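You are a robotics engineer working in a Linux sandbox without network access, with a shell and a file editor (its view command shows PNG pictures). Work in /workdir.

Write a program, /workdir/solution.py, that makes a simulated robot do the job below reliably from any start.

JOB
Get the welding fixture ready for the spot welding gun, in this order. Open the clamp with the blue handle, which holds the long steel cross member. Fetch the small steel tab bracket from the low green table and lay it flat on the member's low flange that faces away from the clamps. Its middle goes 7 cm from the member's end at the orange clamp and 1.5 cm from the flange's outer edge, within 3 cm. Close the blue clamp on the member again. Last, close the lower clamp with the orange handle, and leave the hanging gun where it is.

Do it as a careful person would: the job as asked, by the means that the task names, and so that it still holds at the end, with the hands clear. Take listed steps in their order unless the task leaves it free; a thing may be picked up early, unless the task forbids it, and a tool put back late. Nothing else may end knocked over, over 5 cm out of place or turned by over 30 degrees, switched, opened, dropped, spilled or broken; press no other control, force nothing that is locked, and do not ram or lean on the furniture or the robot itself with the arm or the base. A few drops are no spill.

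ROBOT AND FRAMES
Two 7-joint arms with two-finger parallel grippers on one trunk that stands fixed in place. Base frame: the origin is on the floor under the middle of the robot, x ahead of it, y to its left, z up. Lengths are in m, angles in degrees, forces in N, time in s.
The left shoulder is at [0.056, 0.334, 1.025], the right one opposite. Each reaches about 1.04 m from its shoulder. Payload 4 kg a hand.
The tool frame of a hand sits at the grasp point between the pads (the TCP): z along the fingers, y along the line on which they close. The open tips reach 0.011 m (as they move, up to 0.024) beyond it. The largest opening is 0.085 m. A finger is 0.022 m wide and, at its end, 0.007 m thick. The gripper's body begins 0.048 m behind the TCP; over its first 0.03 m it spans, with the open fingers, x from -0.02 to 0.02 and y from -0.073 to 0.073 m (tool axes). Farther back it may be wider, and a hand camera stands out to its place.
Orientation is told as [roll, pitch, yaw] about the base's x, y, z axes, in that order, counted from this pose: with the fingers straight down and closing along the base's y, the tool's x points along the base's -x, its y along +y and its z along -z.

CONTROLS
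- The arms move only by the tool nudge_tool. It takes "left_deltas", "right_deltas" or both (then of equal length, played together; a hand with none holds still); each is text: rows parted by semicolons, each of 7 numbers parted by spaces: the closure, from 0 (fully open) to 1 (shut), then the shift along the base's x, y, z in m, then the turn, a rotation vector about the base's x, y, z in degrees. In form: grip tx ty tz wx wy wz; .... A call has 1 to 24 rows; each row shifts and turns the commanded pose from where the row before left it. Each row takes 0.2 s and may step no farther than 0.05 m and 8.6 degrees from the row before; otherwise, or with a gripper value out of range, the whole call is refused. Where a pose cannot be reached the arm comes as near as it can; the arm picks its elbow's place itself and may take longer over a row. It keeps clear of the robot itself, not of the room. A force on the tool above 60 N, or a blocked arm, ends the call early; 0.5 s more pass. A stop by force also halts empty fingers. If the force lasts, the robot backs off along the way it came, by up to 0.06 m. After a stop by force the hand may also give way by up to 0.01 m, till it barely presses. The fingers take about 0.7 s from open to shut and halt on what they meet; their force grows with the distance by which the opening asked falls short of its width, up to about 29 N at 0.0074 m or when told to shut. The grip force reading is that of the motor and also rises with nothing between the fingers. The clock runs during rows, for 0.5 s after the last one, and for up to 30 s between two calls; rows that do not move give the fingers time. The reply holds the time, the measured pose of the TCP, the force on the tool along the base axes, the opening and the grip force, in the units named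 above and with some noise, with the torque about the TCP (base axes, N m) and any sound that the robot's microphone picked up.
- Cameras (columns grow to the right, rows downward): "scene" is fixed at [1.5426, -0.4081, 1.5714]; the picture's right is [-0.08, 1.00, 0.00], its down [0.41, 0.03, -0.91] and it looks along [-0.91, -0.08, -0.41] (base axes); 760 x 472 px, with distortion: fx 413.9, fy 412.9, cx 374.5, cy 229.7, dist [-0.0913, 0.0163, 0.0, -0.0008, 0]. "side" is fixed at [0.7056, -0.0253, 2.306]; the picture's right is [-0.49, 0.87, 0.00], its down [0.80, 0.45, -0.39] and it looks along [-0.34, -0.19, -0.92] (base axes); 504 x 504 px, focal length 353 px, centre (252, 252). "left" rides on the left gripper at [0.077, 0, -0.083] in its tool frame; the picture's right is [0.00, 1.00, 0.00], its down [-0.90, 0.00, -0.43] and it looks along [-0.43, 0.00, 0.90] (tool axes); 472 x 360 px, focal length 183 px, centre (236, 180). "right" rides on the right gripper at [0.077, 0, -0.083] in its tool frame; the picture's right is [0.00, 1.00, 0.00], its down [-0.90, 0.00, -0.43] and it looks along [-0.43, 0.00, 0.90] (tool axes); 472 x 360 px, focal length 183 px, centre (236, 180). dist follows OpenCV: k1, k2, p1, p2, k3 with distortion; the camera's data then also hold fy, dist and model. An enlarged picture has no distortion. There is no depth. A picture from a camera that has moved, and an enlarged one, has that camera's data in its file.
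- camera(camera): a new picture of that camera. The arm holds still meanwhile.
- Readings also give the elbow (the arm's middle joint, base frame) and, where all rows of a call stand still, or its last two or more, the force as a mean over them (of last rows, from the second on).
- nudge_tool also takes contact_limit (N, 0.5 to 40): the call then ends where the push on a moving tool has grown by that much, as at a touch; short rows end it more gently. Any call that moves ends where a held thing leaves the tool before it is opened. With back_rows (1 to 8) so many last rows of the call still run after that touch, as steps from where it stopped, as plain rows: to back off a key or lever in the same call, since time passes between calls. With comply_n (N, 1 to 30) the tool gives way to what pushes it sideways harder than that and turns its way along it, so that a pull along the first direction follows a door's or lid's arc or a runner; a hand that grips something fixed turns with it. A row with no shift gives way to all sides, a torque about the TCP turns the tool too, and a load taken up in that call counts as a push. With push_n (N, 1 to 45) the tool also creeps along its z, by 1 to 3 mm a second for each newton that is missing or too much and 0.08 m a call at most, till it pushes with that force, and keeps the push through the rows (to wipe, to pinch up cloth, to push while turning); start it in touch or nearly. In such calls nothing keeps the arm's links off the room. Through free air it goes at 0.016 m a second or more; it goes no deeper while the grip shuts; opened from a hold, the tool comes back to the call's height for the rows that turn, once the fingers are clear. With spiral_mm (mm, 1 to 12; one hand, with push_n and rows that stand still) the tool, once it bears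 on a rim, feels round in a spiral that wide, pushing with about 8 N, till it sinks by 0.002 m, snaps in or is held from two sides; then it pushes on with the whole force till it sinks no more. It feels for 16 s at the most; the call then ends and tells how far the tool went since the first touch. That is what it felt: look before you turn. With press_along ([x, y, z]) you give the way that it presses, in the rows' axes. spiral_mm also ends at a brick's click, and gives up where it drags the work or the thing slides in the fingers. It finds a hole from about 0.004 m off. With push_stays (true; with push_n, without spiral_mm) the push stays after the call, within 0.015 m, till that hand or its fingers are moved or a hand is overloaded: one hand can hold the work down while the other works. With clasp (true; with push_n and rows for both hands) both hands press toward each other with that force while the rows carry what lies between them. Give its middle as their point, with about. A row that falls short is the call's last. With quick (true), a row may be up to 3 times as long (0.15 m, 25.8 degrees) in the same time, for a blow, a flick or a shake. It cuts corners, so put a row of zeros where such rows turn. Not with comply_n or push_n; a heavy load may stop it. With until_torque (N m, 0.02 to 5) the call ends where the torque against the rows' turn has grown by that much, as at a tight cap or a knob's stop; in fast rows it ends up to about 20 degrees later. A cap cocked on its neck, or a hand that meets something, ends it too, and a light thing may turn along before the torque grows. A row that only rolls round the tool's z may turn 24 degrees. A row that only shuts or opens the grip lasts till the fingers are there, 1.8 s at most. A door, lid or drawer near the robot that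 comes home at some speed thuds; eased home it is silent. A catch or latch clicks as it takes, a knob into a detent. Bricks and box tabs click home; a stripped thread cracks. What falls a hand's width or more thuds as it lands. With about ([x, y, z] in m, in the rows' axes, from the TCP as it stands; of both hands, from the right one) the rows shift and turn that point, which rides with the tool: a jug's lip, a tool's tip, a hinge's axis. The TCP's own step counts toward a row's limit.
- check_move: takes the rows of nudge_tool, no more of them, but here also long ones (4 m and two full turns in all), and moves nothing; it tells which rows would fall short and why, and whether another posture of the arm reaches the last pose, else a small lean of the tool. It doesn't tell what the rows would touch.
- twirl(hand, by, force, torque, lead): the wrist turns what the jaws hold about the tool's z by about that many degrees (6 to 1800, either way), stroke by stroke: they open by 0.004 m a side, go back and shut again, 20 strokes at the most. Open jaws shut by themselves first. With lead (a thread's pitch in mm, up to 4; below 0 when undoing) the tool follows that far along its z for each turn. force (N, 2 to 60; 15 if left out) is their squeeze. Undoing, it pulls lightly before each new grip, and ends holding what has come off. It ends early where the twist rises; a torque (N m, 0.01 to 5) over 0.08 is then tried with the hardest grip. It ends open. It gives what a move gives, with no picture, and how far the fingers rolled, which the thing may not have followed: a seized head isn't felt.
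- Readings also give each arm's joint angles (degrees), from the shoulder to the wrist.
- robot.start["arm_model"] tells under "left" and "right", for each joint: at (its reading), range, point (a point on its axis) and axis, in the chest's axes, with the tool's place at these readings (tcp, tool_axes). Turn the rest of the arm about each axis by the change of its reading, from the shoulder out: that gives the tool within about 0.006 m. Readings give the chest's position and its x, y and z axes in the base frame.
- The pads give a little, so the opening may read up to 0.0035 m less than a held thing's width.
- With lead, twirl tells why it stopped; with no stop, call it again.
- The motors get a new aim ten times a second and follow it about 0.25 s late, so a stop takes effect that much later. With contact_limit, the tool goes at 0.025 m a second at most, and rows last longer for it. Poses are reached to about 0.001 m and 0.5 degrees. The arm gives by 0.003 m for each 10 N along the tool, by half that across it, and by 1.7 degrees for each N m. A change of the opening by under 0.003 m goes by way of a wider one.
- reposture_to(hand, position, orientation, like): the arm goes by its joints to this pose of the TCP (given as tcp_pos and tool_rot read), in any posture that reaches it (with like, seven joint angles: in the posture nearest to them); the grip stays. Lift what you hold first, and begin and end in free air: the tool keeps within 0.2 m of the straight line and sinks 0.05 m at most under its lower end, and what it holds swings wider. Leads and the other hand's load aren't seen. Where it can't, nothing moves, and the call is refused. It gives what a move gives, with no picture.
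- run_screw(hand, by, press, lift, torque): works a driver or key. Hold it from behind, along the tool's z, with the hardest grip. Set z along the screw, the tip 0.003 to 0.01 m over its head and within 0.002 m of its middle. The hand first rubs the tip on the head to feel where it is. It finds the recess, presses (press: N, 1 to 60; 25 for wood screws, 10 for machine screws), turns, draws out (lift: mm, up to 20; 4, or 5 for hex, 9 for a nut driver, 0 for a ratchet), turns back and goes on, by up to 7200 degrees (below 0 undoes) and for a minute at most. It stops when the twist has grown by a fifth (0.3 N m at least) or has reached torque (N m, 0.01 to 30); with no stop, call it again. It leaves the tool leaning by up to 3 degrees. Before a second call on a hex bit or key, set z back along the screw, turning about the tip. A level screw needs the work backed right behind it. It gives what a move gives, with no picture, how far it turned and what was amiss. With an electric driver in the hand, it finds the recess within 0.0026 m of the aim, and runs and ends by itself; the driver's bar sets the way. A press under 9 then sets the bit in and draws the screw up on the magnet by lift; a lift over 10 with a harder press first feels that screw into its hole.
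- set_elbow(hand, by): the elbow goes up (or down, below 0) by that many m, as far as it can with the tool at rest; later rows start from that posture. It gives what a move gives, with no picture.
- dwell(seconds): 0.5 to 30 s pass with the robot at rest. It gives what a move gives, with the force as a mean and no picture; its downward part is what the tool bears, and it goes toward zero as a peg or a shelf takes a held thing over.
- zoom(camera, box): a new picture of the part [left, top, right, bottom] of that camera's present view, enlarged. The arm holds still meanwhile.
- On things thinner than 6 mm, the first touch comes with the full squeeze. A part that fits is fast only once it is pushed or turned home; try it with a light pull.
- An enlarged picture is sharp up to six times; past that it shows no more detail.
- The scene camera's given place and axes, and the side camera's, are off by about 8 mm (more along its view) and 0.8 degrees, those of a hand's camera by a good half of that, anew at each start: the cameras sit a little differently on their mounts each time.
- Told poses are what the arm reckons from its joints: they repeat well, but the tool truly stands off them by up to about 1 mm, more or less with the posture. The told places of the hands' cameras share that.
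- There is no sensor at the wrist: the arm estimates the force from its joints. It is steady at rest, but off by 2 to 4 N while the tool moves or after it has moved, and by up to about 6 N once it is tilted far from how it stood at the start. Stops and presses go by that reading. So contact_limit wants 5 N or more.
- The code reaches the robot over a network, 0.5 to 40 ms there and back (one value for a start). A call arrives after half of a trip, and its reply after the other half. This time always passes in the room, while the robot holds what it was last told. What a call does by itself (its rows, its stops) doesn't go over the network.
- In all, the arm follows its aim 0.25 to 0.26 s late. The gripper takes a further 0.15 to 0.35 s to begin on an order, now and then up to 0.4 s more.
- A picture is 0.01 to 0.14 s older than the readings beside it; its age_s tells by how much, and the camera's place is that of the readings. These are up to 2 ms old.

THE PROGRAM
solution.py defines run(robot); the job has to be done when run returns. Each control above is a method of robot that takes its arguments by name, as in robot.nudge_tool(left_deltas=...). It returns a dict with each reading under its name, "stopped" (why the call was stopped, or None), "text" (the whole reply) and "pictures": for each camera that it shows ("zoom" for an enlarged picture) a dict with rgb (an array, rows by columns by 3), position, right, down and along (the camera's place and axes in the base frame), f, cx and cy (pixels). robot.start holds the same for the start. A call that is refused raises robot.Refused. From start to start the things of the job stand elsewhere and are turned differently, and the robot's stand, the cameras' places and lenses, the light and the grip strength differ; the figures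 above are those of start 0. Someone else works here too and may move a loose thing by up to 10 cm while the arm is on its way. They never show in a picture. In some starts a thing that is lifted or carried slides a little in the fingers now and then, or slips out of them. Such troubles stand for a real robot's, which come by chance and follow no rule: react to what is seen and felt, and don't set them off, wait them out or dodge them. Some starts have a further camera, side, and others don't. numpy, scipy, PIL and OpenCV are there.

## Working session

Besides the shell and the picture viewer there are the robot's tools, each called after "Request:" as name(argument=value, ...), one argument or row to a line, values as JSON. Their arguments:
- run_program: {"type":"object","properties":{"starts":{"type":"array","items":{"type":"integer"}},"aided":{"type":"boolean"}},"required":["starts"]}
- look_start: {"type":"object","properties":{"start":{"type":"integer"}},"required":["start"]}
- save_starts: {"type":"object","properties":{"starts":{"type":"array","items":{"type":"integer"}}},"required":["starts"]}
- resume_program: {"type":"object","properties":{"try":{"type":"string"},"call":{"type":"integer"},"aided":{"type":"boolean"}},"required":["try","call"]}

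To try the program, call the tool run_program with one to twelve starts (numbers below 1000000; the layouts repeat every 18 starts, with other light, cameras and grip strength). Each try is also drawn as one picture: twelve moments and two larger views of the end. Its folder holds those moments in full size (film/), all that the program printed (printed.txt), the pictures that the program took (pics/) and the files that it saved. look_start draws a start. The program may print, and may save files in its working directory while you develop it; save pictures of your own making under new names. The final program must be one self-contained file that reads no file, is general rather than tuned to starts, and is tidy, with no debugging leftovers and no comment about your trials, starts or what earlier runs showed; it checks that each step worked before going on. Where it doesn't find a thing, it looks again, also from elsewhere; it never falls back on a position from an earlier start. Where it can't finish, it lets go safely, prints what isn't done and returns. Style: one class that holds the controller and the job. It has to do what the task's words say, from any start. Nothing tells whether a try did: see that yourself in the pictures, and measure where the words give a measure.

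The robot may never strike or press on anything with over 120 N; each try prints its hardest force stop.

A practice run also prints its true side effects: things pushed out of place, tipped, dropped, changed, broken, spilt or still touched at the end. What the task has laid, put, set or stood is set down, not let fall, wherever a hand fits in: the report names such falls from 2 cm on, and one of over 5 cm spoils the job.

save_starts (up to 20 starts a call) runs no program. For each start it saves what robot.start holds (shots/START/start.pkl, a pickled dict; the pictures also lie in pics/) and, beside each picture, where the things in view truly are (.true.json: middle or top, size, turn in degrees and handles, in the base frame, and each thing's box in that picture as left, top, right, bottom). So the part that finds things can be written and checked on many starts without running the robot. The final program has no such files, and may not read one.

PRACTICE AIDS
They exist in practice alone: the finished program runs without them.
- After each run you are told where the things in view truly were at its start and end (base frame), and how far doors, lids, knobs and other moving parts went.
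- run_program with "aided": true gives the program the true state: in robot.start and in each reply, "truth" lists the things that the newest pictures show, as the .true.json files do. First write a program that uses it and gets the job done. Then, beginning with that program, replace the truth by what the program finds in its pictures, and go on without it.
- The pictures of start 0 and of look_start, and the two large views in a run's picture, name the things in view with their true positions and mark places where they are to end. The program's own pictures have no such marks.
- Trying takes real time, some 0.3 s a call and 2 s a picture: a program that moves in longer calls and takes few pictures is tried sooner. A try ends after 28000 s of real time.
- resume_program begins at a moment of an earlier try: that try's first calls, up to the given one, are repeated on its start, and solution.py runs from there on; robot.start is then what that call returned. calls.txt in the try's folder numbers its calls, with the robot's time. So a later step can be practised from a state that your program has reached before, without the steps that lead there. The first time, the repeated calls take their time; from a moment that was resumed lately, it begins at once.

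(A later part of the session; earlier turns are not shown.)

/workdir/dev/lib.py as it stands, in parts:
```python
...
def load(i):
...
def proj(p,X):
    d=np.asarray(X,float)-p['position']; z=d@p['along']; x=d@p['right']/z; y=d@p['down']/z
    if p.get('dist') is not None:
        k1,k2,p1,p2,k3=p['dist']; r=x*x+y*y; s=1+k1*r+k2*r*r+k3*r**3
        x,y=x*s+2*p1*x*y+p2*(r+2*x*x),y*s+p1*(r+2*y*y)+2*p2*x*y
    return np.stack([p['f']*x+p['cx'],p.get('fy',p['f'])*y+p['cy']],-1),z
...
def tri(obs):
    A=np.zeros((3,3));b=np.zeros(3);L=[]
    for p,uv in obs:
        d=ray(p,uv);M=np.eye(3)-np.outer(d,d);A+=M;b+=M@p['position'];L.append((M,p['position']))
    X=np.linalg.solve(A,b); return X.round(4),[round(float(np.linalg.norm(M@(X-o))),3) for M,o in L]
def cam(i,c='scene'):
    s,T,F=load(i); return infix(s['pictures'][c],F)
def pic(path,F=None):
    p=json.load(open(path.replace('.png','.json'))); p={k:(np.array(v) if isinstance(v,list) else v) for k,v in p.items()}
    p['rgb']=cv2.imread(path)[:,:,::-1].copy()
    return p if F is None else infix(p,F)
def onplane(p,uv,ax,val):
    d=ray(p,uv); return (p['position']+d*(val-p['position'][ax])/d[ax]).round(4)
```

View /workdir/dev/t.png

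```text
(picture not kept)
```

```bash
cd /workdir/dev; cat > t1.py <<'E'
from lib import *
S=lambda i:cam(i);D=lambda i:cam(i,'side')
print('tote near',tri([(S(0),(534,317)),(S(2),(473,305)),(D(15),(325,328)),(D(14),(241,403)),(D(4),(237,425))]))
print('tote far',tri([(S(0),(524,273)),(D(15),(325,252)),(D(14),(286,330)),(D(4),(285,342))]))
print('red',tri([(S(0),(537,413)),(S(1),(496,337)),(S(2),(462,360)),(D(15),(322,359)),(D(14),(227,442)),(D(4),(222,449))]))
print('backpost',tri([(S(0),(597,62)),(S(6),(573,65)),(D(15),(420,133)),(D(14),(376,227)),(D(4),(405,283))]))
print('upper corner',tri([(S(0),(545,132)),(S(6),(537,128)),(D(15),(299,183)),(D(14),(314,260)),(D(4),(328,292))]))
print('front post top',tri([(S(2),(590,70)),(S(14),(535,68)),(S(15),(386,84)),(S(4),(532,70))]))
print('upper front rail end',tri([(S(2),(517,160)),(S(15),(333,175)),(S(4),(468,180)),(S(12),(580,146))]))
print('lower back rail end',tri([(D(15),(302,235)),(D(4),(288,315)),(D(14),(280,303))]))
for i,a,b in((4,(241,275),(73,383)),(14,(168,313),(71,377)),(15,(108,285),(183,385))): print('gun cap',i,tri([(S(i),a),(D(i),b)]))
print('gun cap',tri([(S(0),(276,347)),(S(1),(237,243)),(S(2),(250,275))]))
print('gun bend',tri([(D(15),(80,325)),(D(4),(30,265)),(D(14),(24,272))]))
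print('water',tri([(D(15),(20,215)),(D(4),(64,147)),(D(14),(54,178))]))
F3=load(3)[2];F10=load(10)[2]
k=600/535*472/600; ks=504/535
def Z(st,n,x,y):
    p=pic(f'/workdir/runs/002_start{st}/pics/00{n}_zoom.png',F3 if st==3 else F10)
    if n<=3: return p,((x-(n-1)*858.7)*k,y*k)
    return p,((x-(n-4)*534.5)*ks,(y-534.5)*ks)
print('blue top',tri([Z(3,1,497,57),Z(3,4,356,675),Z(10,1,478,66),Z(10,4,338,628)]))
print('blue bottom',tri([Z(3,1,502,146),Z(10,1,482,151),Z(3,4,364,735),Z(10,4,348,683)]))
print('blue spindle top',tri([Z(3,1,404,255),Z(3,4,209,793),Z(10,1,409,246),Z(10,4,215,790)]))
print('orange tip',tri([Z(3,2,1513,422),Z(3,5,826,1060),Z(10,2,1510,387),Z(10,5,900,995)]))
print('orange base',tri([Z(3,2,1420,394),Z(3,5,819,955),Z(10,2,1412,376),Z(10,5,852,905)]))
print('orange armtop',tri([Z(3,2,1306,229),Z(10,2,1291,226),Z(10,5,800,768),Z(3,5,801,796)]))
print('pin1',tri([Z(3,1,563,405),Z(3,4,236,1015),Z(10,1,583,378),Z(10,4,308,990)]))
print('pin2',tri([Z(3,1,362,353),Z(10,1,345,357),Z(10,4,206,778)]))
print('flange outer +y',tri([Z(3,1,560,524),Z(10,1,606,473)]))
print('flange outer -y',tri([Z(3,1,264,430),Z(3,4,155,774),Z(10,4,118,795)]))
print('flange inner +y',tri([Z(3,2,1072,183),Z(10,2,1104,155)]))
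print('hat top +y out',tri([Z(3,2,1077,122),Z(10,2,1107,86)]))
print('hat top +y in',tri([Z(3,2,1132,81),Z(10,2,1143,60),Z(3,5,626,648),Z(10,5,600,680)]))
print('back flange +y',tri([Z(3,2,1181,101),Z(10,2,1173,94),Z(3,5,712,657),Z(10,5,677,660)]))
print('plate corner back',tri([Z(3,2,1196,163),Z(10,2,1188,160),Z(3,5,718,686),Z(10,5,697,685)]))
print('orange base plate corner',tri([Z(3,5,872,985),Z(10,2,1422,516),Z(3,2,1433,510)]))
for st,n,pts in((3,6,[(1313,748),(1384,741),(1311,888),(1383,885),(1348,779)]),(10,6,[(1264,708),(1328,675),(1390,811),(1327,843),(1310,721)])):
    print([onplane(*Z(st,n,*q),2,0.583) for q in pts])
for i in range(18):
    s,T,F=load(i); b=np.linalg.inv(F)@np.r_[T['steel tab bracket']['centre'],1]; print(i,b[:2].round(3),cam(i)['position'].round(2),s['left_joint angles'],s['right_joint angles'])
E
python3 t1.py
```

```text
tote near (array([0.327 , 0.6346, 0.9868]), [0.036, 0.034, 0.004, 0.003, 0.007])
tote far (array([0.0176, 0.6925, 0.9647]), [0.002, 0.004, 0.019, 0.02])
red (array([0.4514, 0.6247, 0.8666]), [0.01, 0.007, 0.012, 0.002, 0.01, 0.009])
backpost (array([-0.1348,  0.8441,  1.551 ]), [0.009, 0.02, 0.004, 0.009, 0.018])
upper corner (array([-0.1078,  0.6904,  1.3506]), [0.037, 0.057, 0.14, 0.033, 0.018])
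front post top (array([0.4966, 0.8312, 1.5531]), [0.005, 0.003, 0.013, 0.01])
upper front rail end (array([0.4608, 0.7097, 1.3653]), [0.007, 0.012, 0.015, 0.01])
lower back rail end (array([-0.1204,  0.6463,  0.8005]), [0.002, 0.003, 0.003])
gun cap 4 (array([0.4637, 0.0694, 1.0198]), [0.006, 0.006])
gun cap 14 (array([0.4506, 0.0651, 1.0293]), [0.003, 0.003])
gun cap 15 (array([0.456 , 0.0707, 1.0248]), [0.003, 0.003])
gun cap (array([0.5087, 0.0988, 1.057 ]), [0.012, 0.005, 0.007])
gun bend (array([ 0.19  , -0.2746,  1.0935]), [0.009, 0.007, 0.005])
water (array([-0.3965, -0.7301,  0.7959]), [0.008, 0.01, 0.013])
blue top (array([-0.0021, -0.0024,  1.3516]), [0.007, 0.007, 0.004, 0.013])
blue bottom (array([-8.000e-04, -2.500e-03,  1.277e+00]), [0.005, 0.003, 0.007, 0.012])
blue spindle top (array([ 0.1274, -0.0023,  1.2146]), [0.005, 0.008, 0.002, 0.011])
orange tip (array([0.0106, 0.4051, 0.8726]), [0.012, 0.005, 0.002, 0.017])
orange base (array([0.0096, 0.3404, 0.8702]), [0.013, 0.005, 0.002, 0.018])
orange armtop (array([0.0093, 0.261 , 0.9654]), [0.008, 0.001, 0.011, 0.005])
pin1 (array([0.1276, 0.1491, 1.1151]), [0.005, 0.007, 0.001, 0.012])
pin2 (array([ 0.1198, -0.0793,  1.1118]), [0.007, 0.004, 0.009])
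flange outer +y (array([0.2045, 0.2045, 1.0633]), [0.004, 0.004])
flange outer -y (array([ 0.2029, -0.1259,  1.0596]), [0.009, 0.009, 0.014])
flange inner +y (array([0.151 , 0.1966, 1.0514]), [0.002, 0.002])
hat top +y out (array([0.1486, 0.1999, 1.0912]), [0.004, 0.004])
hat top +y in (array([0.0995, 0.1974, 1.0952]), [0.008, 0.002, 0.006, 0.014])
back flange +y (array([0.0525, 0.1971, 1.061 ]), [0.009, 0.002, 0.006, 0.015])
plate corner back (array([0.049 , 0.2033, 1.0184]), [0.01, 0.004, 0.009, 0.016])
orange base plate corner (array([-0.0204,  0.3486,  0.7531]), [0.0, 0.006, 0.006])
[array([0.3665, 0.1745, 0.583 ]), array([0.3343, 0.1746, 0.583 ]), array([0.3659, 0.2373, 0.583 ]), array([0.3338, 0.2392, 0.583 ]), array([0.3503, 0.1902, 0.583 ])]
[array([0.2238, 0.1404, 0.583 ]), array([0.1917, 0.1406, 0.583 ]), array([0.193 , 0.2098, 0.583 ]), array([0.224 , 0.2092, 0.583 ]), array([0.2078, 0.1558, 0.583 ])]
0 [0.214 0.237] [1.09 0.34 1.57] [-44.7, 5.6, 2.3, 113.1, -0.2, 61.3, -133.0] [-40.9, 3.7, 32.8, 87.9, -2.1, 89.0, -106.3]
1 [0.337 0.191] [1.32 0.55 1.21] [90.2, -104.6, 136.5, 114.5, 127.9, 57.7, 137.7] [-39.4, 4.0, 34.6, 87.7, -2.2, 89.0, -106.0]
2 [0.376 0.196] [1.6  0.68 1.57] [90.2, -104.5, 136.5, 114.5, 127.8, 57.7, 137.7] [-39.4, 3.9, 34.6, 87.7, -2.2, 89.0, -105.9]
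3 [0.352 0.203] [0.77 0.69 1.5 ] [-109.5, -21.7, -76.6, 89.9, -21.2, 94.9, -148.0] [116.9, -42.0, 60.0, 92.7, 37.4, 107.4, 128.2]
4 [0.296 0.192] [1.37 1.17 1.56] [-46.9, 0.4, -0.1, 90.9, 0.1, 88.8, -133.3] [104.3, -27.7, 70.1, 92.8, 26.1, 96.5, 146.7]
5 [0.204 0.245] [1.12 0.34 1.49] [-44.7, 5.6, 2.3, 113.1, -0.2, 61.3, -133.0] [-40.8, 3.8, 32.8, 87.9, -2.0, 88.9, -106.2]
6 [0.214 0.211] [1.18 0.27 1.3 ] [90.1, -104.5, 136.4, 114.5, 127.9, 57.7, 137.7] [-39.4, 3.9, 34.6, 87.7, -2.2, 89.0, -106.0]
7 [0.241 0.233] [1.93 1.13 1.41] [108.0, -32.1, 67.4, 92.8, 29.8, 99.3, 141.0] [116.9, -42.0, 60.1, 92.7, 37.4, 107.3, 128.2]
8 [0.271 0.2  ] [1.16 0.29 1.42] [-44.7, 5.6, 2.3, 113.1, -0.2, 61.3, -133.0] [-40.9, 3.7, 32.9, 87.9, -2.0, 89.0, -106.3]
9 [0.227 0.209] [0.79 0.46 1.42] [-98.2, 5.0, -28.4, 86.5, 2.4, 89.1, -110.1] [-109.7, -22.0, -76.4, 89.8, -21.4, 95.1, -147.5]
10 [0.212 0.199] [1.18 0.65 1.44] [90.0, -104.6, 136.5, 114.4, 127.9, 57.5, 137.7] [-39.4, 3.9, 34.6, 87.7, -2.2, 89.0, -106.0]
11 [0.292 0.211] [1.22 0.28 1.36] [90.3, -104.3, 136.7, 114.5, 127.9, 57.4, 137.5] [-70.3, 25.2, -101.7, 89.8, 24.8, 95.1, 149.8]
12 [0.25  0.215] [1.15 0.62 1.44] [108.0, -32.1, 67.3, 92.8, 29.8, 99.3, 141.0] [116.8, -42.0, 60.0, 92.7, 37.4, 107.4, 128.1]
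13 [0.291 0.2  ] [1.07 0.77 1.58] [108.0, -32.0, 67.3, 92.9, 29.8, 99.3, 141.0] [116.9, -42.1, 60.0, 92.8, 37.5, 107.5, 128.2]
14 [0.223 0.211] [1.49 0.46 1.59] [-44.7, 5.6, 2.3, 113.1, -0.2, 61.3, -133.0] [-40.9, 3.7, 32.9, 87.9, -2.1, 89.0, -106.2]
15 [0.358 0.211] [1.48 1.1  1.68] [-44.6, 5.7, 2.3, 113.1, -0.3, 61.3, -133.0] [-40.9, 3.8, 32.8, 87.8, -2.0, 89.1, -106.2]
16 [0.255 0.199] [1.21 0.65 1.42] [-44.5, 5.6, 2.4, 113.0, -0.3, 61.5, -132.9] [-40.9, 3.7, 32.9, 87.9, -2.1, 88.9, -106.2]
17 [0.21  0.218] [1.14 0.64 1.57] [-4.8, 19.4, -28.2, 70.0, 9.0, 92.7, 158.5] [-50.2, 3.8, 22.8, 87.5, -1.5, 89.0, -107.0]
```

```bash
cd /workdir; cat > solution.py <<'E'
import numpy as np, pickle
from scipy.spatial.transform import Rotation as Rot
R0=np.diag([-1.,1,-1])
def run(robot):
    s=robot.start; m=s['arm_model']['right']; c=np.array(s['chest position'])
    P=np.array(m['point'])+c; A=np.array(m['axis']); A/=np.linalg.norm(A,axis=1)[:,None]; at=np.radians(m['at'])
    def fk(q):
        R=np.eye(3);t=np.zeros(3);ax=[];pt=[]
        for j in range(7):
            ax.append(R@A[j]);pt.append(R@P[j]+t)
            r=Rot.from_rotvec(A[j]*(q[j]-at[j])).as_matrix(); t=t+R@(P[j]-r@P[j]); R=R@r
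        p=R@(np.array(m['tcp'])+c)+t
        J=np.vstack([np.cross(ax,p-np.array(pt)).T,np.array(ax).T])
        return p,R@np.array(m['tool_axes']).T,J
    def ik(q,p,R):
        for _ in range(20):
            a,b,J=fk(q); e=np.r_[p-a,Rot.from_matrix(R@b.T).as_rotvec()]
            q=q+J.T@np.linalg.solve(J@J.T+1e-5*np.eye(6),e)
        return q
    o=s
    def Q(): return np.radians(o['right_joint angles'])
    def nud(d,n):
        nonlocal o
        q=Q(); p,R,_=fk(q)
        for i in range(n):
            p=p+d[:3];R=Rot.from_rotvec(np.radians(d[3:])).as_matrix()@R;q=ik(q,p,R)
        t=o['t'];o=robot.nudge_tool(right_deltas=';'.join(['0 '+' '.join(map(str,d))]*n))
        print('nudge',d,n,round(o['t']-t,1),o['stopped'],o['right_joint angles'],'pred err',np.degrees(q-Q()).round(1),'fk err',(fk(Q())[0]-o['right_tcp_pos']).round(4),o['right_tool_rot'],(Rot.from_matrix(R@R0.T).as_euler('xyz',degrees=True)).round(1),o['right_force'])
    def rep(q):
        nonlocal o
        p,R,_=fk(q);t=o['t']
        try:
            o=robot.reposture_to(hand='right',position=p.tolist(),orientation=Rot.from_matrix(R@R0.T).as_euler('xyz',degrees=True).tolist(),like=np.degrees(q).tolist())
            print('rep',round(o['t']-t,1),o['stopped'],np.degrees(q).round(1),np.degrees(q-Q()).round(1),(p-o['right_tcp_pos']).round(4),[k for k in o if k not in s])
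        except robot.Refused as e: print('refused',e)
    q0=Q()
    robot.zoom(camera='right',box=[60,120,412,360])
    nud([0,0,.02,0,0,0],8)
    nud([0,-.02,0,-4,0,0],10)
    nud([0,0,0,0,-4,0],10)
    nud([0,0,0,0,0,-6],10)
    nud([-.02,0,0,0,0,0],10)
    rep(q0)
    rep(q0+np.radians([20,10,0,0,0,0,0]))
    p,R,_=fk(q0)
    rep(ik(q0+np.radians([60,20,60,0,0,0,0]),p,R))
    rep(q0)
    robot.zoom(camera='scene',box=[240,90,400,190])
    rep(q0+np.radians([0,0,0,0,0,0,115]))
    robot.zoom(camera='scene',box=[240,90,400,190])
    rep(q0+np.radians([0,0,0,0,0,0,205]))
    o=robot.nudge_tool(right_deltas='1 0 0 0 0 0 0')
    print(o['text'])
    robot.zoom(camera='scene',box=[240,90,400,190])
    robot.camera(camera='right')
    for g in (0.8,0.6,0.4,0.2):
        o=robot.nudge_tool(right_deltas=f'{g} 0 0 0 0 0 0');print(g,o['right_grip_width'],o['right_grasp_force'])
    print(robot.check_move(right_deltas='0 0.3 0 -0.1 0 0 0')['text'])
E
```

```text
(no output)
```

Request:
run_program(
  starts=[10],
  aided=true,
)

```text
start 10: the program ran to its end; ended at 46 s after 22 calls; force stops 0; side effects: none; picture: runs/003_start10/film.png
truly, at the start (base frame, m): blue clamp handle middle [0.451, -0.65, 1.278], turned to -0.0 degrees (shut 0.0, open 88.0); steel tab bracket middle [0.662, -0.451, 0.591], turned 90.0 degrees; weld spot on the fixture's member top [0.638, -0.522, 1.068], turned 90.0 degrees; orange clamp handle middle [0.463, -0.307, 0.88], turned to 88.0 degrees (shut 0.0, open 88.0); rack roller middle [0.625, 0.584, 0.43], turned to 0.0 degrees (shut 0.0, open 360.0); rack roller middle [0.625, 0.485, 0.421], turned to 0.0 degrees (shut 0.0, open 360.0); rack roller middle [0.625, 0.684, 0.439], turned to 0.0 degrees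 (shut 0.0, open 360.0); blue clamp arm middle [0.539, -0.65, 1.185], turned to -0.2 degrees (shut -3.0, open 91.0); rack roller middle [0.625, 0.385, 0.412], turned to 0.0 degrees (shut 0.0, open 360.0); steel cross member middle [0.58, -0.61, 1.084], turned 90.0 degrees; orange clamp arm middle [0.463, -0.388, 0.936], turned to 88.0 degrees (shut -3.0, open 91.0); rack roller middle [0.625, 0.285, 0.404], turned to 0.0 degrees (shut 0.0, open 360.0)
truly, at the end (base frame, m): blue clamp handle middle [0.451, -0.65, 1.278], turned to -0.0 degrees (shut 0.0, open 88.0); steel tab bracket middle [0.662, -0.451, 0.591], turned 90.0 degrees; weld spot on the fixture's member top [0.638, -0.522, 1.068], turned 90.0 degrees; orange clamp handle middle [0.463, -0.307, 0.88], turned to 88.0 degrees (shut 0.0, open 88.0); rack roller middle [0.625, 0.584, 0.43], turned to 0.0 degrees (shut 0.0, open 360.0); rack roller middle [0.625, 0.485, 0.421], turned to 0.0 degrees (shut 0.0, open 360.0); rack roller middle [0.625, 0.684, 0.439], turned to 0.0 degrees (shut 0.0, open 360.0); blue clamp arm middle [0.539, -0.65, 1.185], turned to -0.2 degrees (shut -3.0, open 91.0); steel cross member middle [0.58, -0.61, 1.084], turned 90.0 degrees; orange clamp arm middle [0.463, -0.388, 0.936], turned to 88.0 degrees (shut -3.0, open 91.0); rack roller middle [0.625, 0.285, 0.404], turned to 0.0 degrees (shut 0.0, open 360.0)
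truly, parts that move: blue clamp handle turns from 0 (shut) to 88 (open) degrees: -0 at the start, -0 to -0 on the way, -0 at the end; orange clamp handle turns from 0 (shut) to 88 (open) degrees: 88 at the start, 88 to 88 on the way, 88 at the end; rack roller turns from 0 (shut) to 360 (open) degrees: 0 at the start, 0 to 0 on the way, 0 at the end; rack roller turns from 0 (shut) to 360 (open) degrees: 0 at the start, 0 to 0 on the way, 0 at the end; rack roller turns from 0 (shut) to 360 (open) degrees: 0 at the start, 0 to 0 on the way, 0 at the end; blue clamp arm turns from -3 (shut) to 91 (open) degrees: -0.2 at the start, -0.2 to -0.2 on the way, -0.2 at the end; rack roller turns from 0 (shut) to 360 (open) degrees: 0 at the start, 0 to 0 on the way, 0 at the end; orange clamp arm turns from -3 (shut) to 91 (open) degrees: 88 at the start, 88 to 88 on the way, 88 at the end
7.4, 64.3, -106.2] pred err [-0.3 -0.2 -0.9  0.3  0.9 -0.2 -0.7] fk err [ 0.0004  0.0002 -0.0003] [-39.9, -0.3, 0.1] [-40.1   0.    0. ] [-2.0, -0.8, 0.4]
nudge [0, 0, 0, 0, -4, 0] 10 2.5 None [-57.4, 1.1, 41.0, 87.2, -44.6, 56.8, -83.9] pred err [-1.1  0.4 -0.6 -0.3 -0.7  0.8  0.6] fk err [ 0.0003 -0.0001  0.0001] [-40.2, -40.1, 0.0] [-39.9 -40.2   0.2] [-3.3, 1.9, 0.9]
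nudge [0, 0, 0, 0, 0, -6] 10 5.0 None [-8.0, 51.9, 129.1, 82.5, -53.0, 71.0, -137.8] pred err [ -42.3  -45.5 -124.1   -1.4  101.1   -5.2  -72.2] fk err [-0.0001  0.0002  0.0001] [-39.9, -40.1, -60.1] [-40.2 -40.1 -60. ] [-1.7, 0.6, -0.1]
nudge [-0.02, 0, 0, 0, 0, 0] 10 3.3 None [-18.1, 35.6, 124.9, 92.0, -54.8, 59.1, -113.3] pred err [ 0.3 -0.2  0.   0.1  0.4 -0.3 -0.1] fk err [-0.0002 -0.0001  0.0002] [-39.9, -40.1, -60.0] [-40.  -40.1 -60.1] [-1.0, -1.0, 2.1]
rep 5.4 None [ -39.4    3.9   34.6   87.7   -2.2   89.  -106. ] [-1.6 -0.2 -1.8  0.1  0.2 -0.2 -0.2] [ 0.      0.0004 -0.0001] []
rep 1.6 None [ -19.4   13.9   34.6   87.7   -2.2   89.  -106. ] [ 0.  -0.2  0.2  0.1 -0.2 -0.1  0. ] [-0.0001  0.0001  0.0005] []
rep 2.5 None [ -4.6   7.9  77.4  88.4  -7.7  89.8 -98.1] [ 0.5  0.2  0.7  0.  -0.1  0.1  0.1] [0.0004 0.0004 0.0004] []
rep 2.5 None [ -39.4    3.9   34.6   87.7   -2.2   89.  -106. ] [-1.2 -0.3 -1.5  0.2  0.2 -0.2 -0.4] [0.0002 0.0006 0.0005] []
rep 6.5 None [-39.4   3.9  34.6  87.7  -2.2  89.    9. ] [ 3.6  0.1  4.2  0.  -0.3  0.1  0.6] [-0.0001 -0.0001  0.0003] []
rep 5.3 None [-39.4   3.9  34.6  87.7  -2.2  89.   99. ] [1.2 0.  1.1 0.  0.1 0.  0.1] [0.0003 0.0004 0.0003] []
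t: 41.1
left_tcp_pos: [0.2781, 0.5605, 0.4493]
left_tool_rot: [-0.1, 0.0, 0.2]
left_force: [-0.1, -0.4, -0.5]
left_mean force: [0.04, -0.42, -0.44]
left_wrist_torque: [0.13, 0.04, -0.09]
left_grip_width: 0.0852
left_grasp_force: 0.2
left_joint angles: [90.0, -104.6, 136.5, 114.4, 127.9, 57.5, 137.7]
left_elbow: [0.077, 0.7381, 0.9231]
right_tcp_pos: [0.1739, -0.6565, 1.1294]
right_tool_rot: [0.1, 0.2, -155.2]
right_force: [-1.5, -0.2, 0.2]
right_mean force: [-1.45, 0.07, 0.38]
right_wrist_torque: [0.08, -0.2, 0.14]
right_grip_width: 0.0
right_grasp_force: 21.4
right_joint angles: [-40.6, 3.9, 33.5, 87.7, -2.3, 89.0, 98.9]
right_elbow: [0.08, -0.356, 1.4442]
right joints allow a turn about the tool's z of: [330.0, -70.0]
chest position: [0.0002, 0.0002, 1.0249]
chest axes: [[1.0, 0.0, 0.0], [0.0, 1.0, 0.0], [0.0, 0.0, 1.0]]
0.8 0.0168 0.1
0.6 0.0339 0.0
0.4 0.0507 0.2
0.2 0.0681 0.2
every row is in reach
```

```bash
cd /workdir; d=$(ls -d runs/* | tail -1); echo $d; head -14 $d/printed.txt; ls $d/pics/*.png
```

```text
runs/003_start10
nudge [0, 0, 0.02, 0, 0, 0] 8 2.2 None [-47.3, 9.1, 32.1, 54.6, -5.4, 117.5, -103.4] pred err [ 2.3  1.6  5.8 -4.4 -2.3  3.5  1.9] fk err [0.0004 0.0002 0.0001] [-0.1, 0.0, 0.0] [-0.1 -0.   0. ] [-1.2, 0.7, -0.1]
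nudge [0, -0.02, 0, -4, 0, 0] 10 2.6 None [-43.2, 5.3, 32.5, 72.7, 7.4, 64.3, -106.2] pred err [-0.3 -0.2 -0.9  0.3  0.9 -0.2 -0.7] fk err [ 0.0004  0.0002 -0.0003] [-39.9, -0.3, 0.1] [-40.1   0.    0. ] [-2.0, -0.8, 0.4]
nudge [0, 0, 0, 0, -4, 0] 10 2.5 None [-57.4, 1.1, 41.0, 87.2, -44.6, 56.8, -83.9] pred err [-1.1  0.4 -0.6 -0.3 -0.7  0.8  0.6] fk err [ 0.0003 -0.0001  0.0001] [-40.2, -40.1, 0.0] [-39.9 -40.2   0.2] [-3.3, 1.9, 0.9]
nudge [0, 0, 0, 0, 0, -6] 10 5.0 None [-8.0, 51.9, 129.1, 82.5, -53.0, 71.0, -137.8] pred err [ -42.3  -45.5 -124.1   -1.4  101.1   -5.2  -72.2] fk err [-0.0001  0.0002  0.0001] [-39.9, -40.1, -60.1] [-40.2 -40.1 -60. ] [-1.7, 0.6, -0.1]
nudge [-0.02, 0, 0, 0, 0, 0] 10 3.3 None [-18.1, 35.6, 124.9, 92.0, -54.8, 59.1, -113.3] pred err [ 0.3 -0.2  0.   0.1  0.4 -0.3 -0.1] fk err [-0.0002 -0.0001  0.0002] [-39.9, -40.1, -60.0] [-40.  -40.1 -60.1] [-1.0, -1.0, 2.1]
rep 5.4 None [ -39.4    3.9   34.6   87.7   -2.2   89.  -106. ] [-1.6 -0.2 -1.8  0.1  0.2 -0.2 -0.2] [ 0.      0.0004 -0.0001] []
rep 1.6 None [ -19.4   13.9   34.6   87.7   -2.2   89.  -106. ] [ 0.  -0.2  0.2  0.1 -0.2 -0.1  0. ] [-0.0001  0.0001  0.0005] []
rep 2.5 None [ -4.6   7.9  77.4  88.4  -7.7  89.8 -98.1] [ 0.5  0.2  0.7  0.  -0.1  0.1  0.1] [0.0004 0.0004 0.0004] []
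rep 2.5 None [ -39.4    3.9   34.6   87.7   -2.2   89.  -106. ] [-1.2 -0.3 -1.5  0.2  0.2 -0.2 -0.4] [0.0002 0.0006 0.0005] []
rep 6.5 None [-39.4   3.9  34.6  87.7  -2.2  89.    9. ] [ 3.6  0.1  4.2  0.  -0.3  0.1  0.6] [-0.0001 -0.0001  0.0003] []
rep 5.3 None [-39.4   3.9  34.6  87.7  -2.2  89.   99. ] [1.2 0.  1.1 0.  0.1 0.  0.1] [0.0003 0.0004 0.0003] []
t: 41.1
left_tcp_pos: [0.2781, 0.5605, 0.4493]
left_tool_rot: [-0.1, 0.0, 0.2]
runs/003_start10/pics/000_left.png
runs/003_start10/pics/000_right.png
runs/003_start10/pics/000_scene.png
runs/003_start10/pics/000_side.png
runs/003_start10/pics/001_zoom.png
runs/003_start10/pics/015_zoom.png
runs/003_start10/pics/018_zoom.png
runs/003_start10/pics/022_zoom.png
runs/003_start10/pics/023_right.png
```

```bash
cd /workdir/dev; cat > t2.py <<'E'
from lib import *
from scipy.spatial.transform import Rotation as Rot
ims=[]
for n,yaw,ax in(('015',0,1),('018',115,0),('022',205,1)):
    p=pic(f'../runs/003_start10/pics/{n}_zoom.png'); R=Rot.from_euler('z',yaw,degrees=True).as_matrix()@np.diag([-1.,1,-1]); t=np.array([.174,-.656,1.1294])
    im=cv2.resize((255*(p['rgb'][:,:,::-1]/255.)**.6).astype(np.uint8),None,fx=1.6,fy=1.6,interpolation=cv2.INTER_CUBIC)
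    for a in np.arange(-.1,.101,.02):
        for z in np.arange(-.36,.03,.02):
            X=np.zeros(3);X[ax]=a;X[2]=z
            u=proj(p,t+R@X)[0]*1.6
            cv2.circle(im,tuple(u.astype(int)),2 if abs(a)<1e-6 or abs(z*10-round(z*10))<1e-6 else 1,(0,0,255) if a>.001 else (255,0,0),-1)
    c=int(proj(p,t)[0][0]*1.6); ims.append(im[:,c-240:c+240])
a=np.hstack(ims)
b=np.hstack([cv2.imread('../runs/003_start10/pics/001_zoom.png'),cv2.imread('../runs/003_start10/pics/023_right.png')]); b=(255*(b/255.)**.6).astype(np.uint8)
b=cv2.resize(b,(a.shape[1],int(b.shape[0]*a.shape[1]/b.shape[1])))
cv2.imwrite('t.png',np.vstack([a,b]))
E
python3 t2.py
```

```text
(no output)
```

View /workdir/dev/t.png

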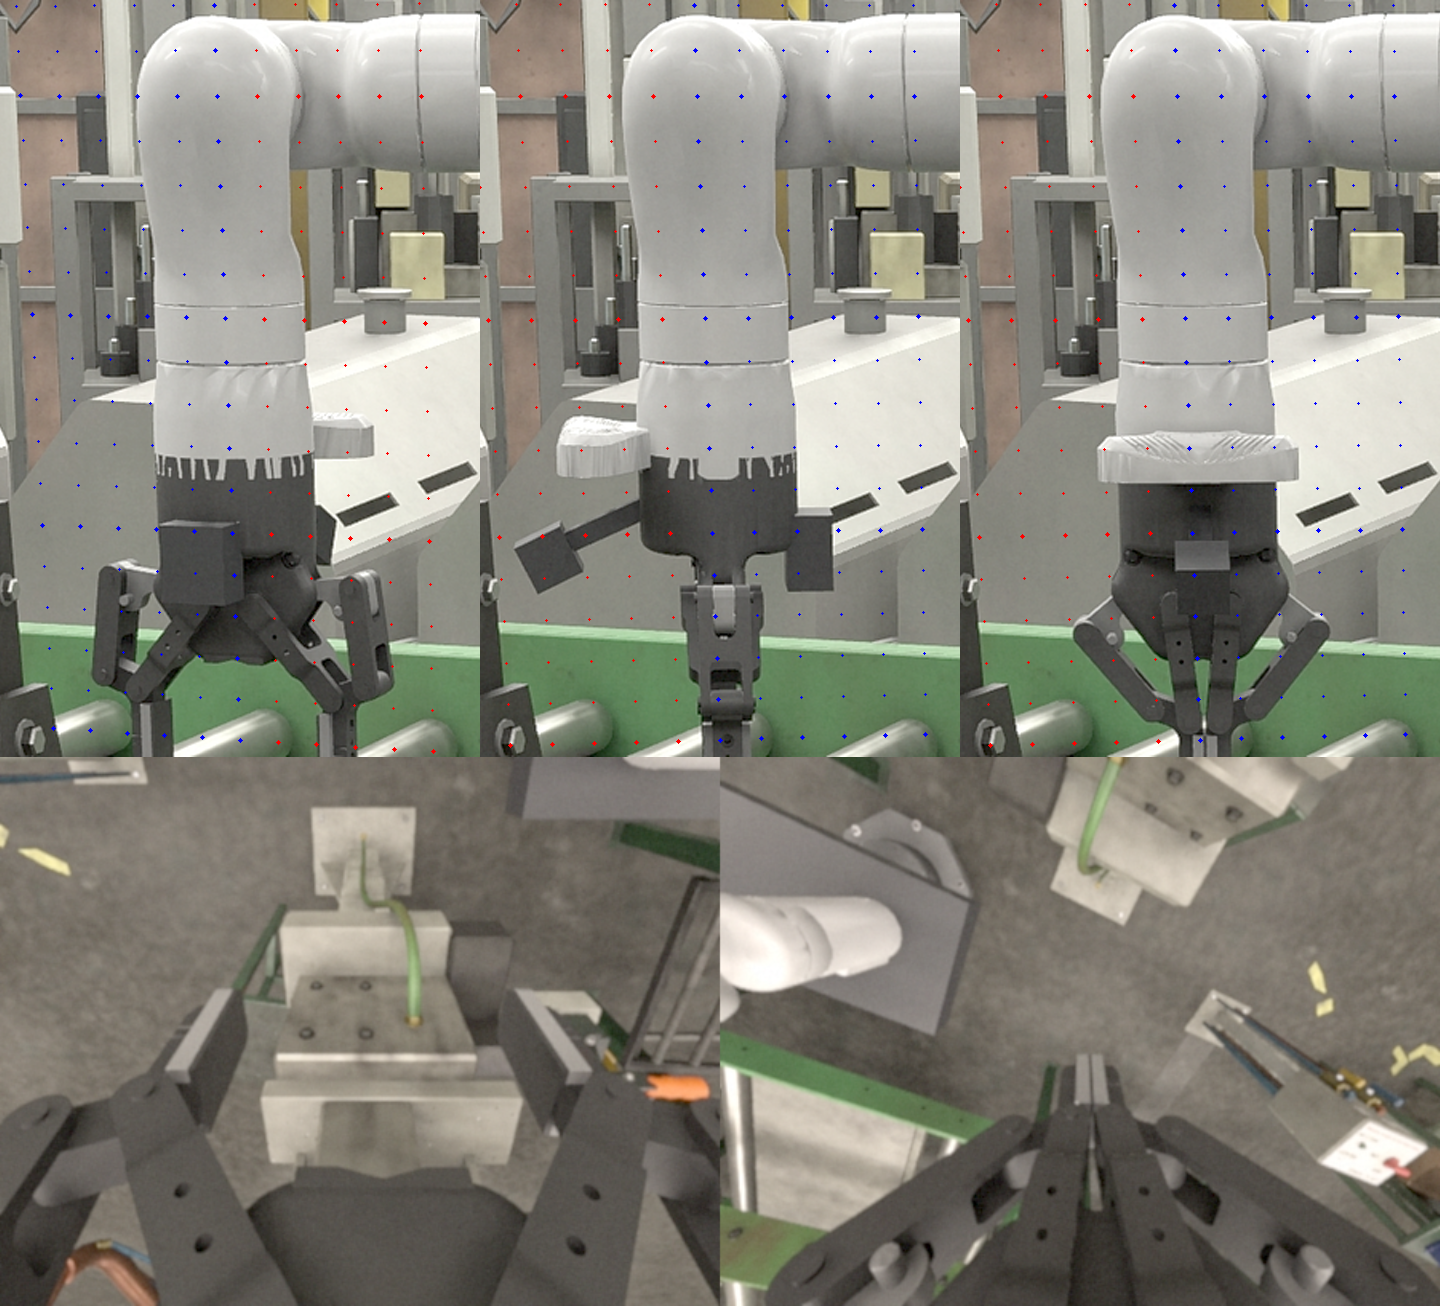

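```bash
cd /workdir/dev; cat > boxes.py <<'E'
CELL = [
    (0.04, 0.215, -0.13, 0.21, 0.99, 1.068),
    (0.097, 0.163, -0.12, 0.20, 1.06, 1.103),
    (0.122, 0.138, -0.08, 0.16, 1.10, 1.123),
    (-0.17, 0.12, -0.09, 0.15, 0.72, 1.01),
    (-0.10, 0.06, -0.04, 0.10, 0.0, 0.72),
    (-0.045, 0.045, -0.04, 0.055, 1.0, 1.21),
    (-0.15, 0.06, 0.14, 0.235, 0.74, 0.86),
    (-0.025, 0.055, 0.20, 0.35, 0.72, 0.76),
    (-0.02, 0.045, 0.235, 0.325, 0.75, 0.90),
    (-0.16, 0.52, 0.61, 2.6, 0.0, 0.88),
    (0.0, 0.42, 0.61, 1.3, 0.8, 1.08),
    (-0.14, 0.50, 0.67, 2.6, 1.22, 1.45),
    (0.03, 0.45, 0.70, 2.6, 1.3, 1.75),
    (-0.18, -0.09, 0.79, 0.89, 0.0, 1.57),
    (0.45, 0.54, 0.79, 0.89, 0.0, 1.57),
    (0.40, 0.56, -0.10, 0.11, 0.93, 2.2),
    (0.36, 1.3, -0.45, 0.0, 0.8, 1.3),
    (0.14, 0.45, -0.48, -0.21, 0.95, 1.25),
    (0.6, 1.0, -0.1, 0.15, 0.0, 1.3),
    (-0.47, -0.30, -0.82, -0.63, 0.0, 0.85),
    (-2.0, -0.95, -1.5, 2.5, 0.0, 0.85),
]
E
cat > t3.py <<'E'
from lib import *
from boxes import CELL
import itertools,sys
def draw(p,s=1.0,B=CELL):
    im=cv2.resize((255*(p['rgb'][:,:,::-1]/255.)**.7).astype(np.uint8),None,fx=s,fy=s,interpolation=cv2.INTER_CUBIC)
    for n,b in enumerate(B):
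        C=np.array(list(itertools.product(b[0:2],b[2:4],b[4:6])))
        col=[(0,0,255),(0,255,0),(255,0,255),(0,255,255),(255,255,0)][n%5]
        for i in range(8):
            for k in(1,2,4):
                if not i&k:
                    u,z=proj(p,np.linspace(C[i],C[i|k],40)); u=u[(z>.1)&(abs(u).max(1)<1200)]*s
                    if len(u)>1: cv2.polylines(im,[u.astype(np.int32)],False,col,1)
    return im
if __name__=='__main__':
    F10=load(10)[2]
    a=np.hstack([draw(cam(15,'side'),1.5),draw(cam(7,'side'),1.5)])
    b=np.hstack([draw(cam(3),1.1)[:,:800],draw(pic('../runs/003_start10/pics/001_zoom.png',F10),519/322)[:519,:712]])
    cv2.imwrite('t.png',np.vstack([a,b]))
E
python3 t3.py
```

```text
(no output)
```

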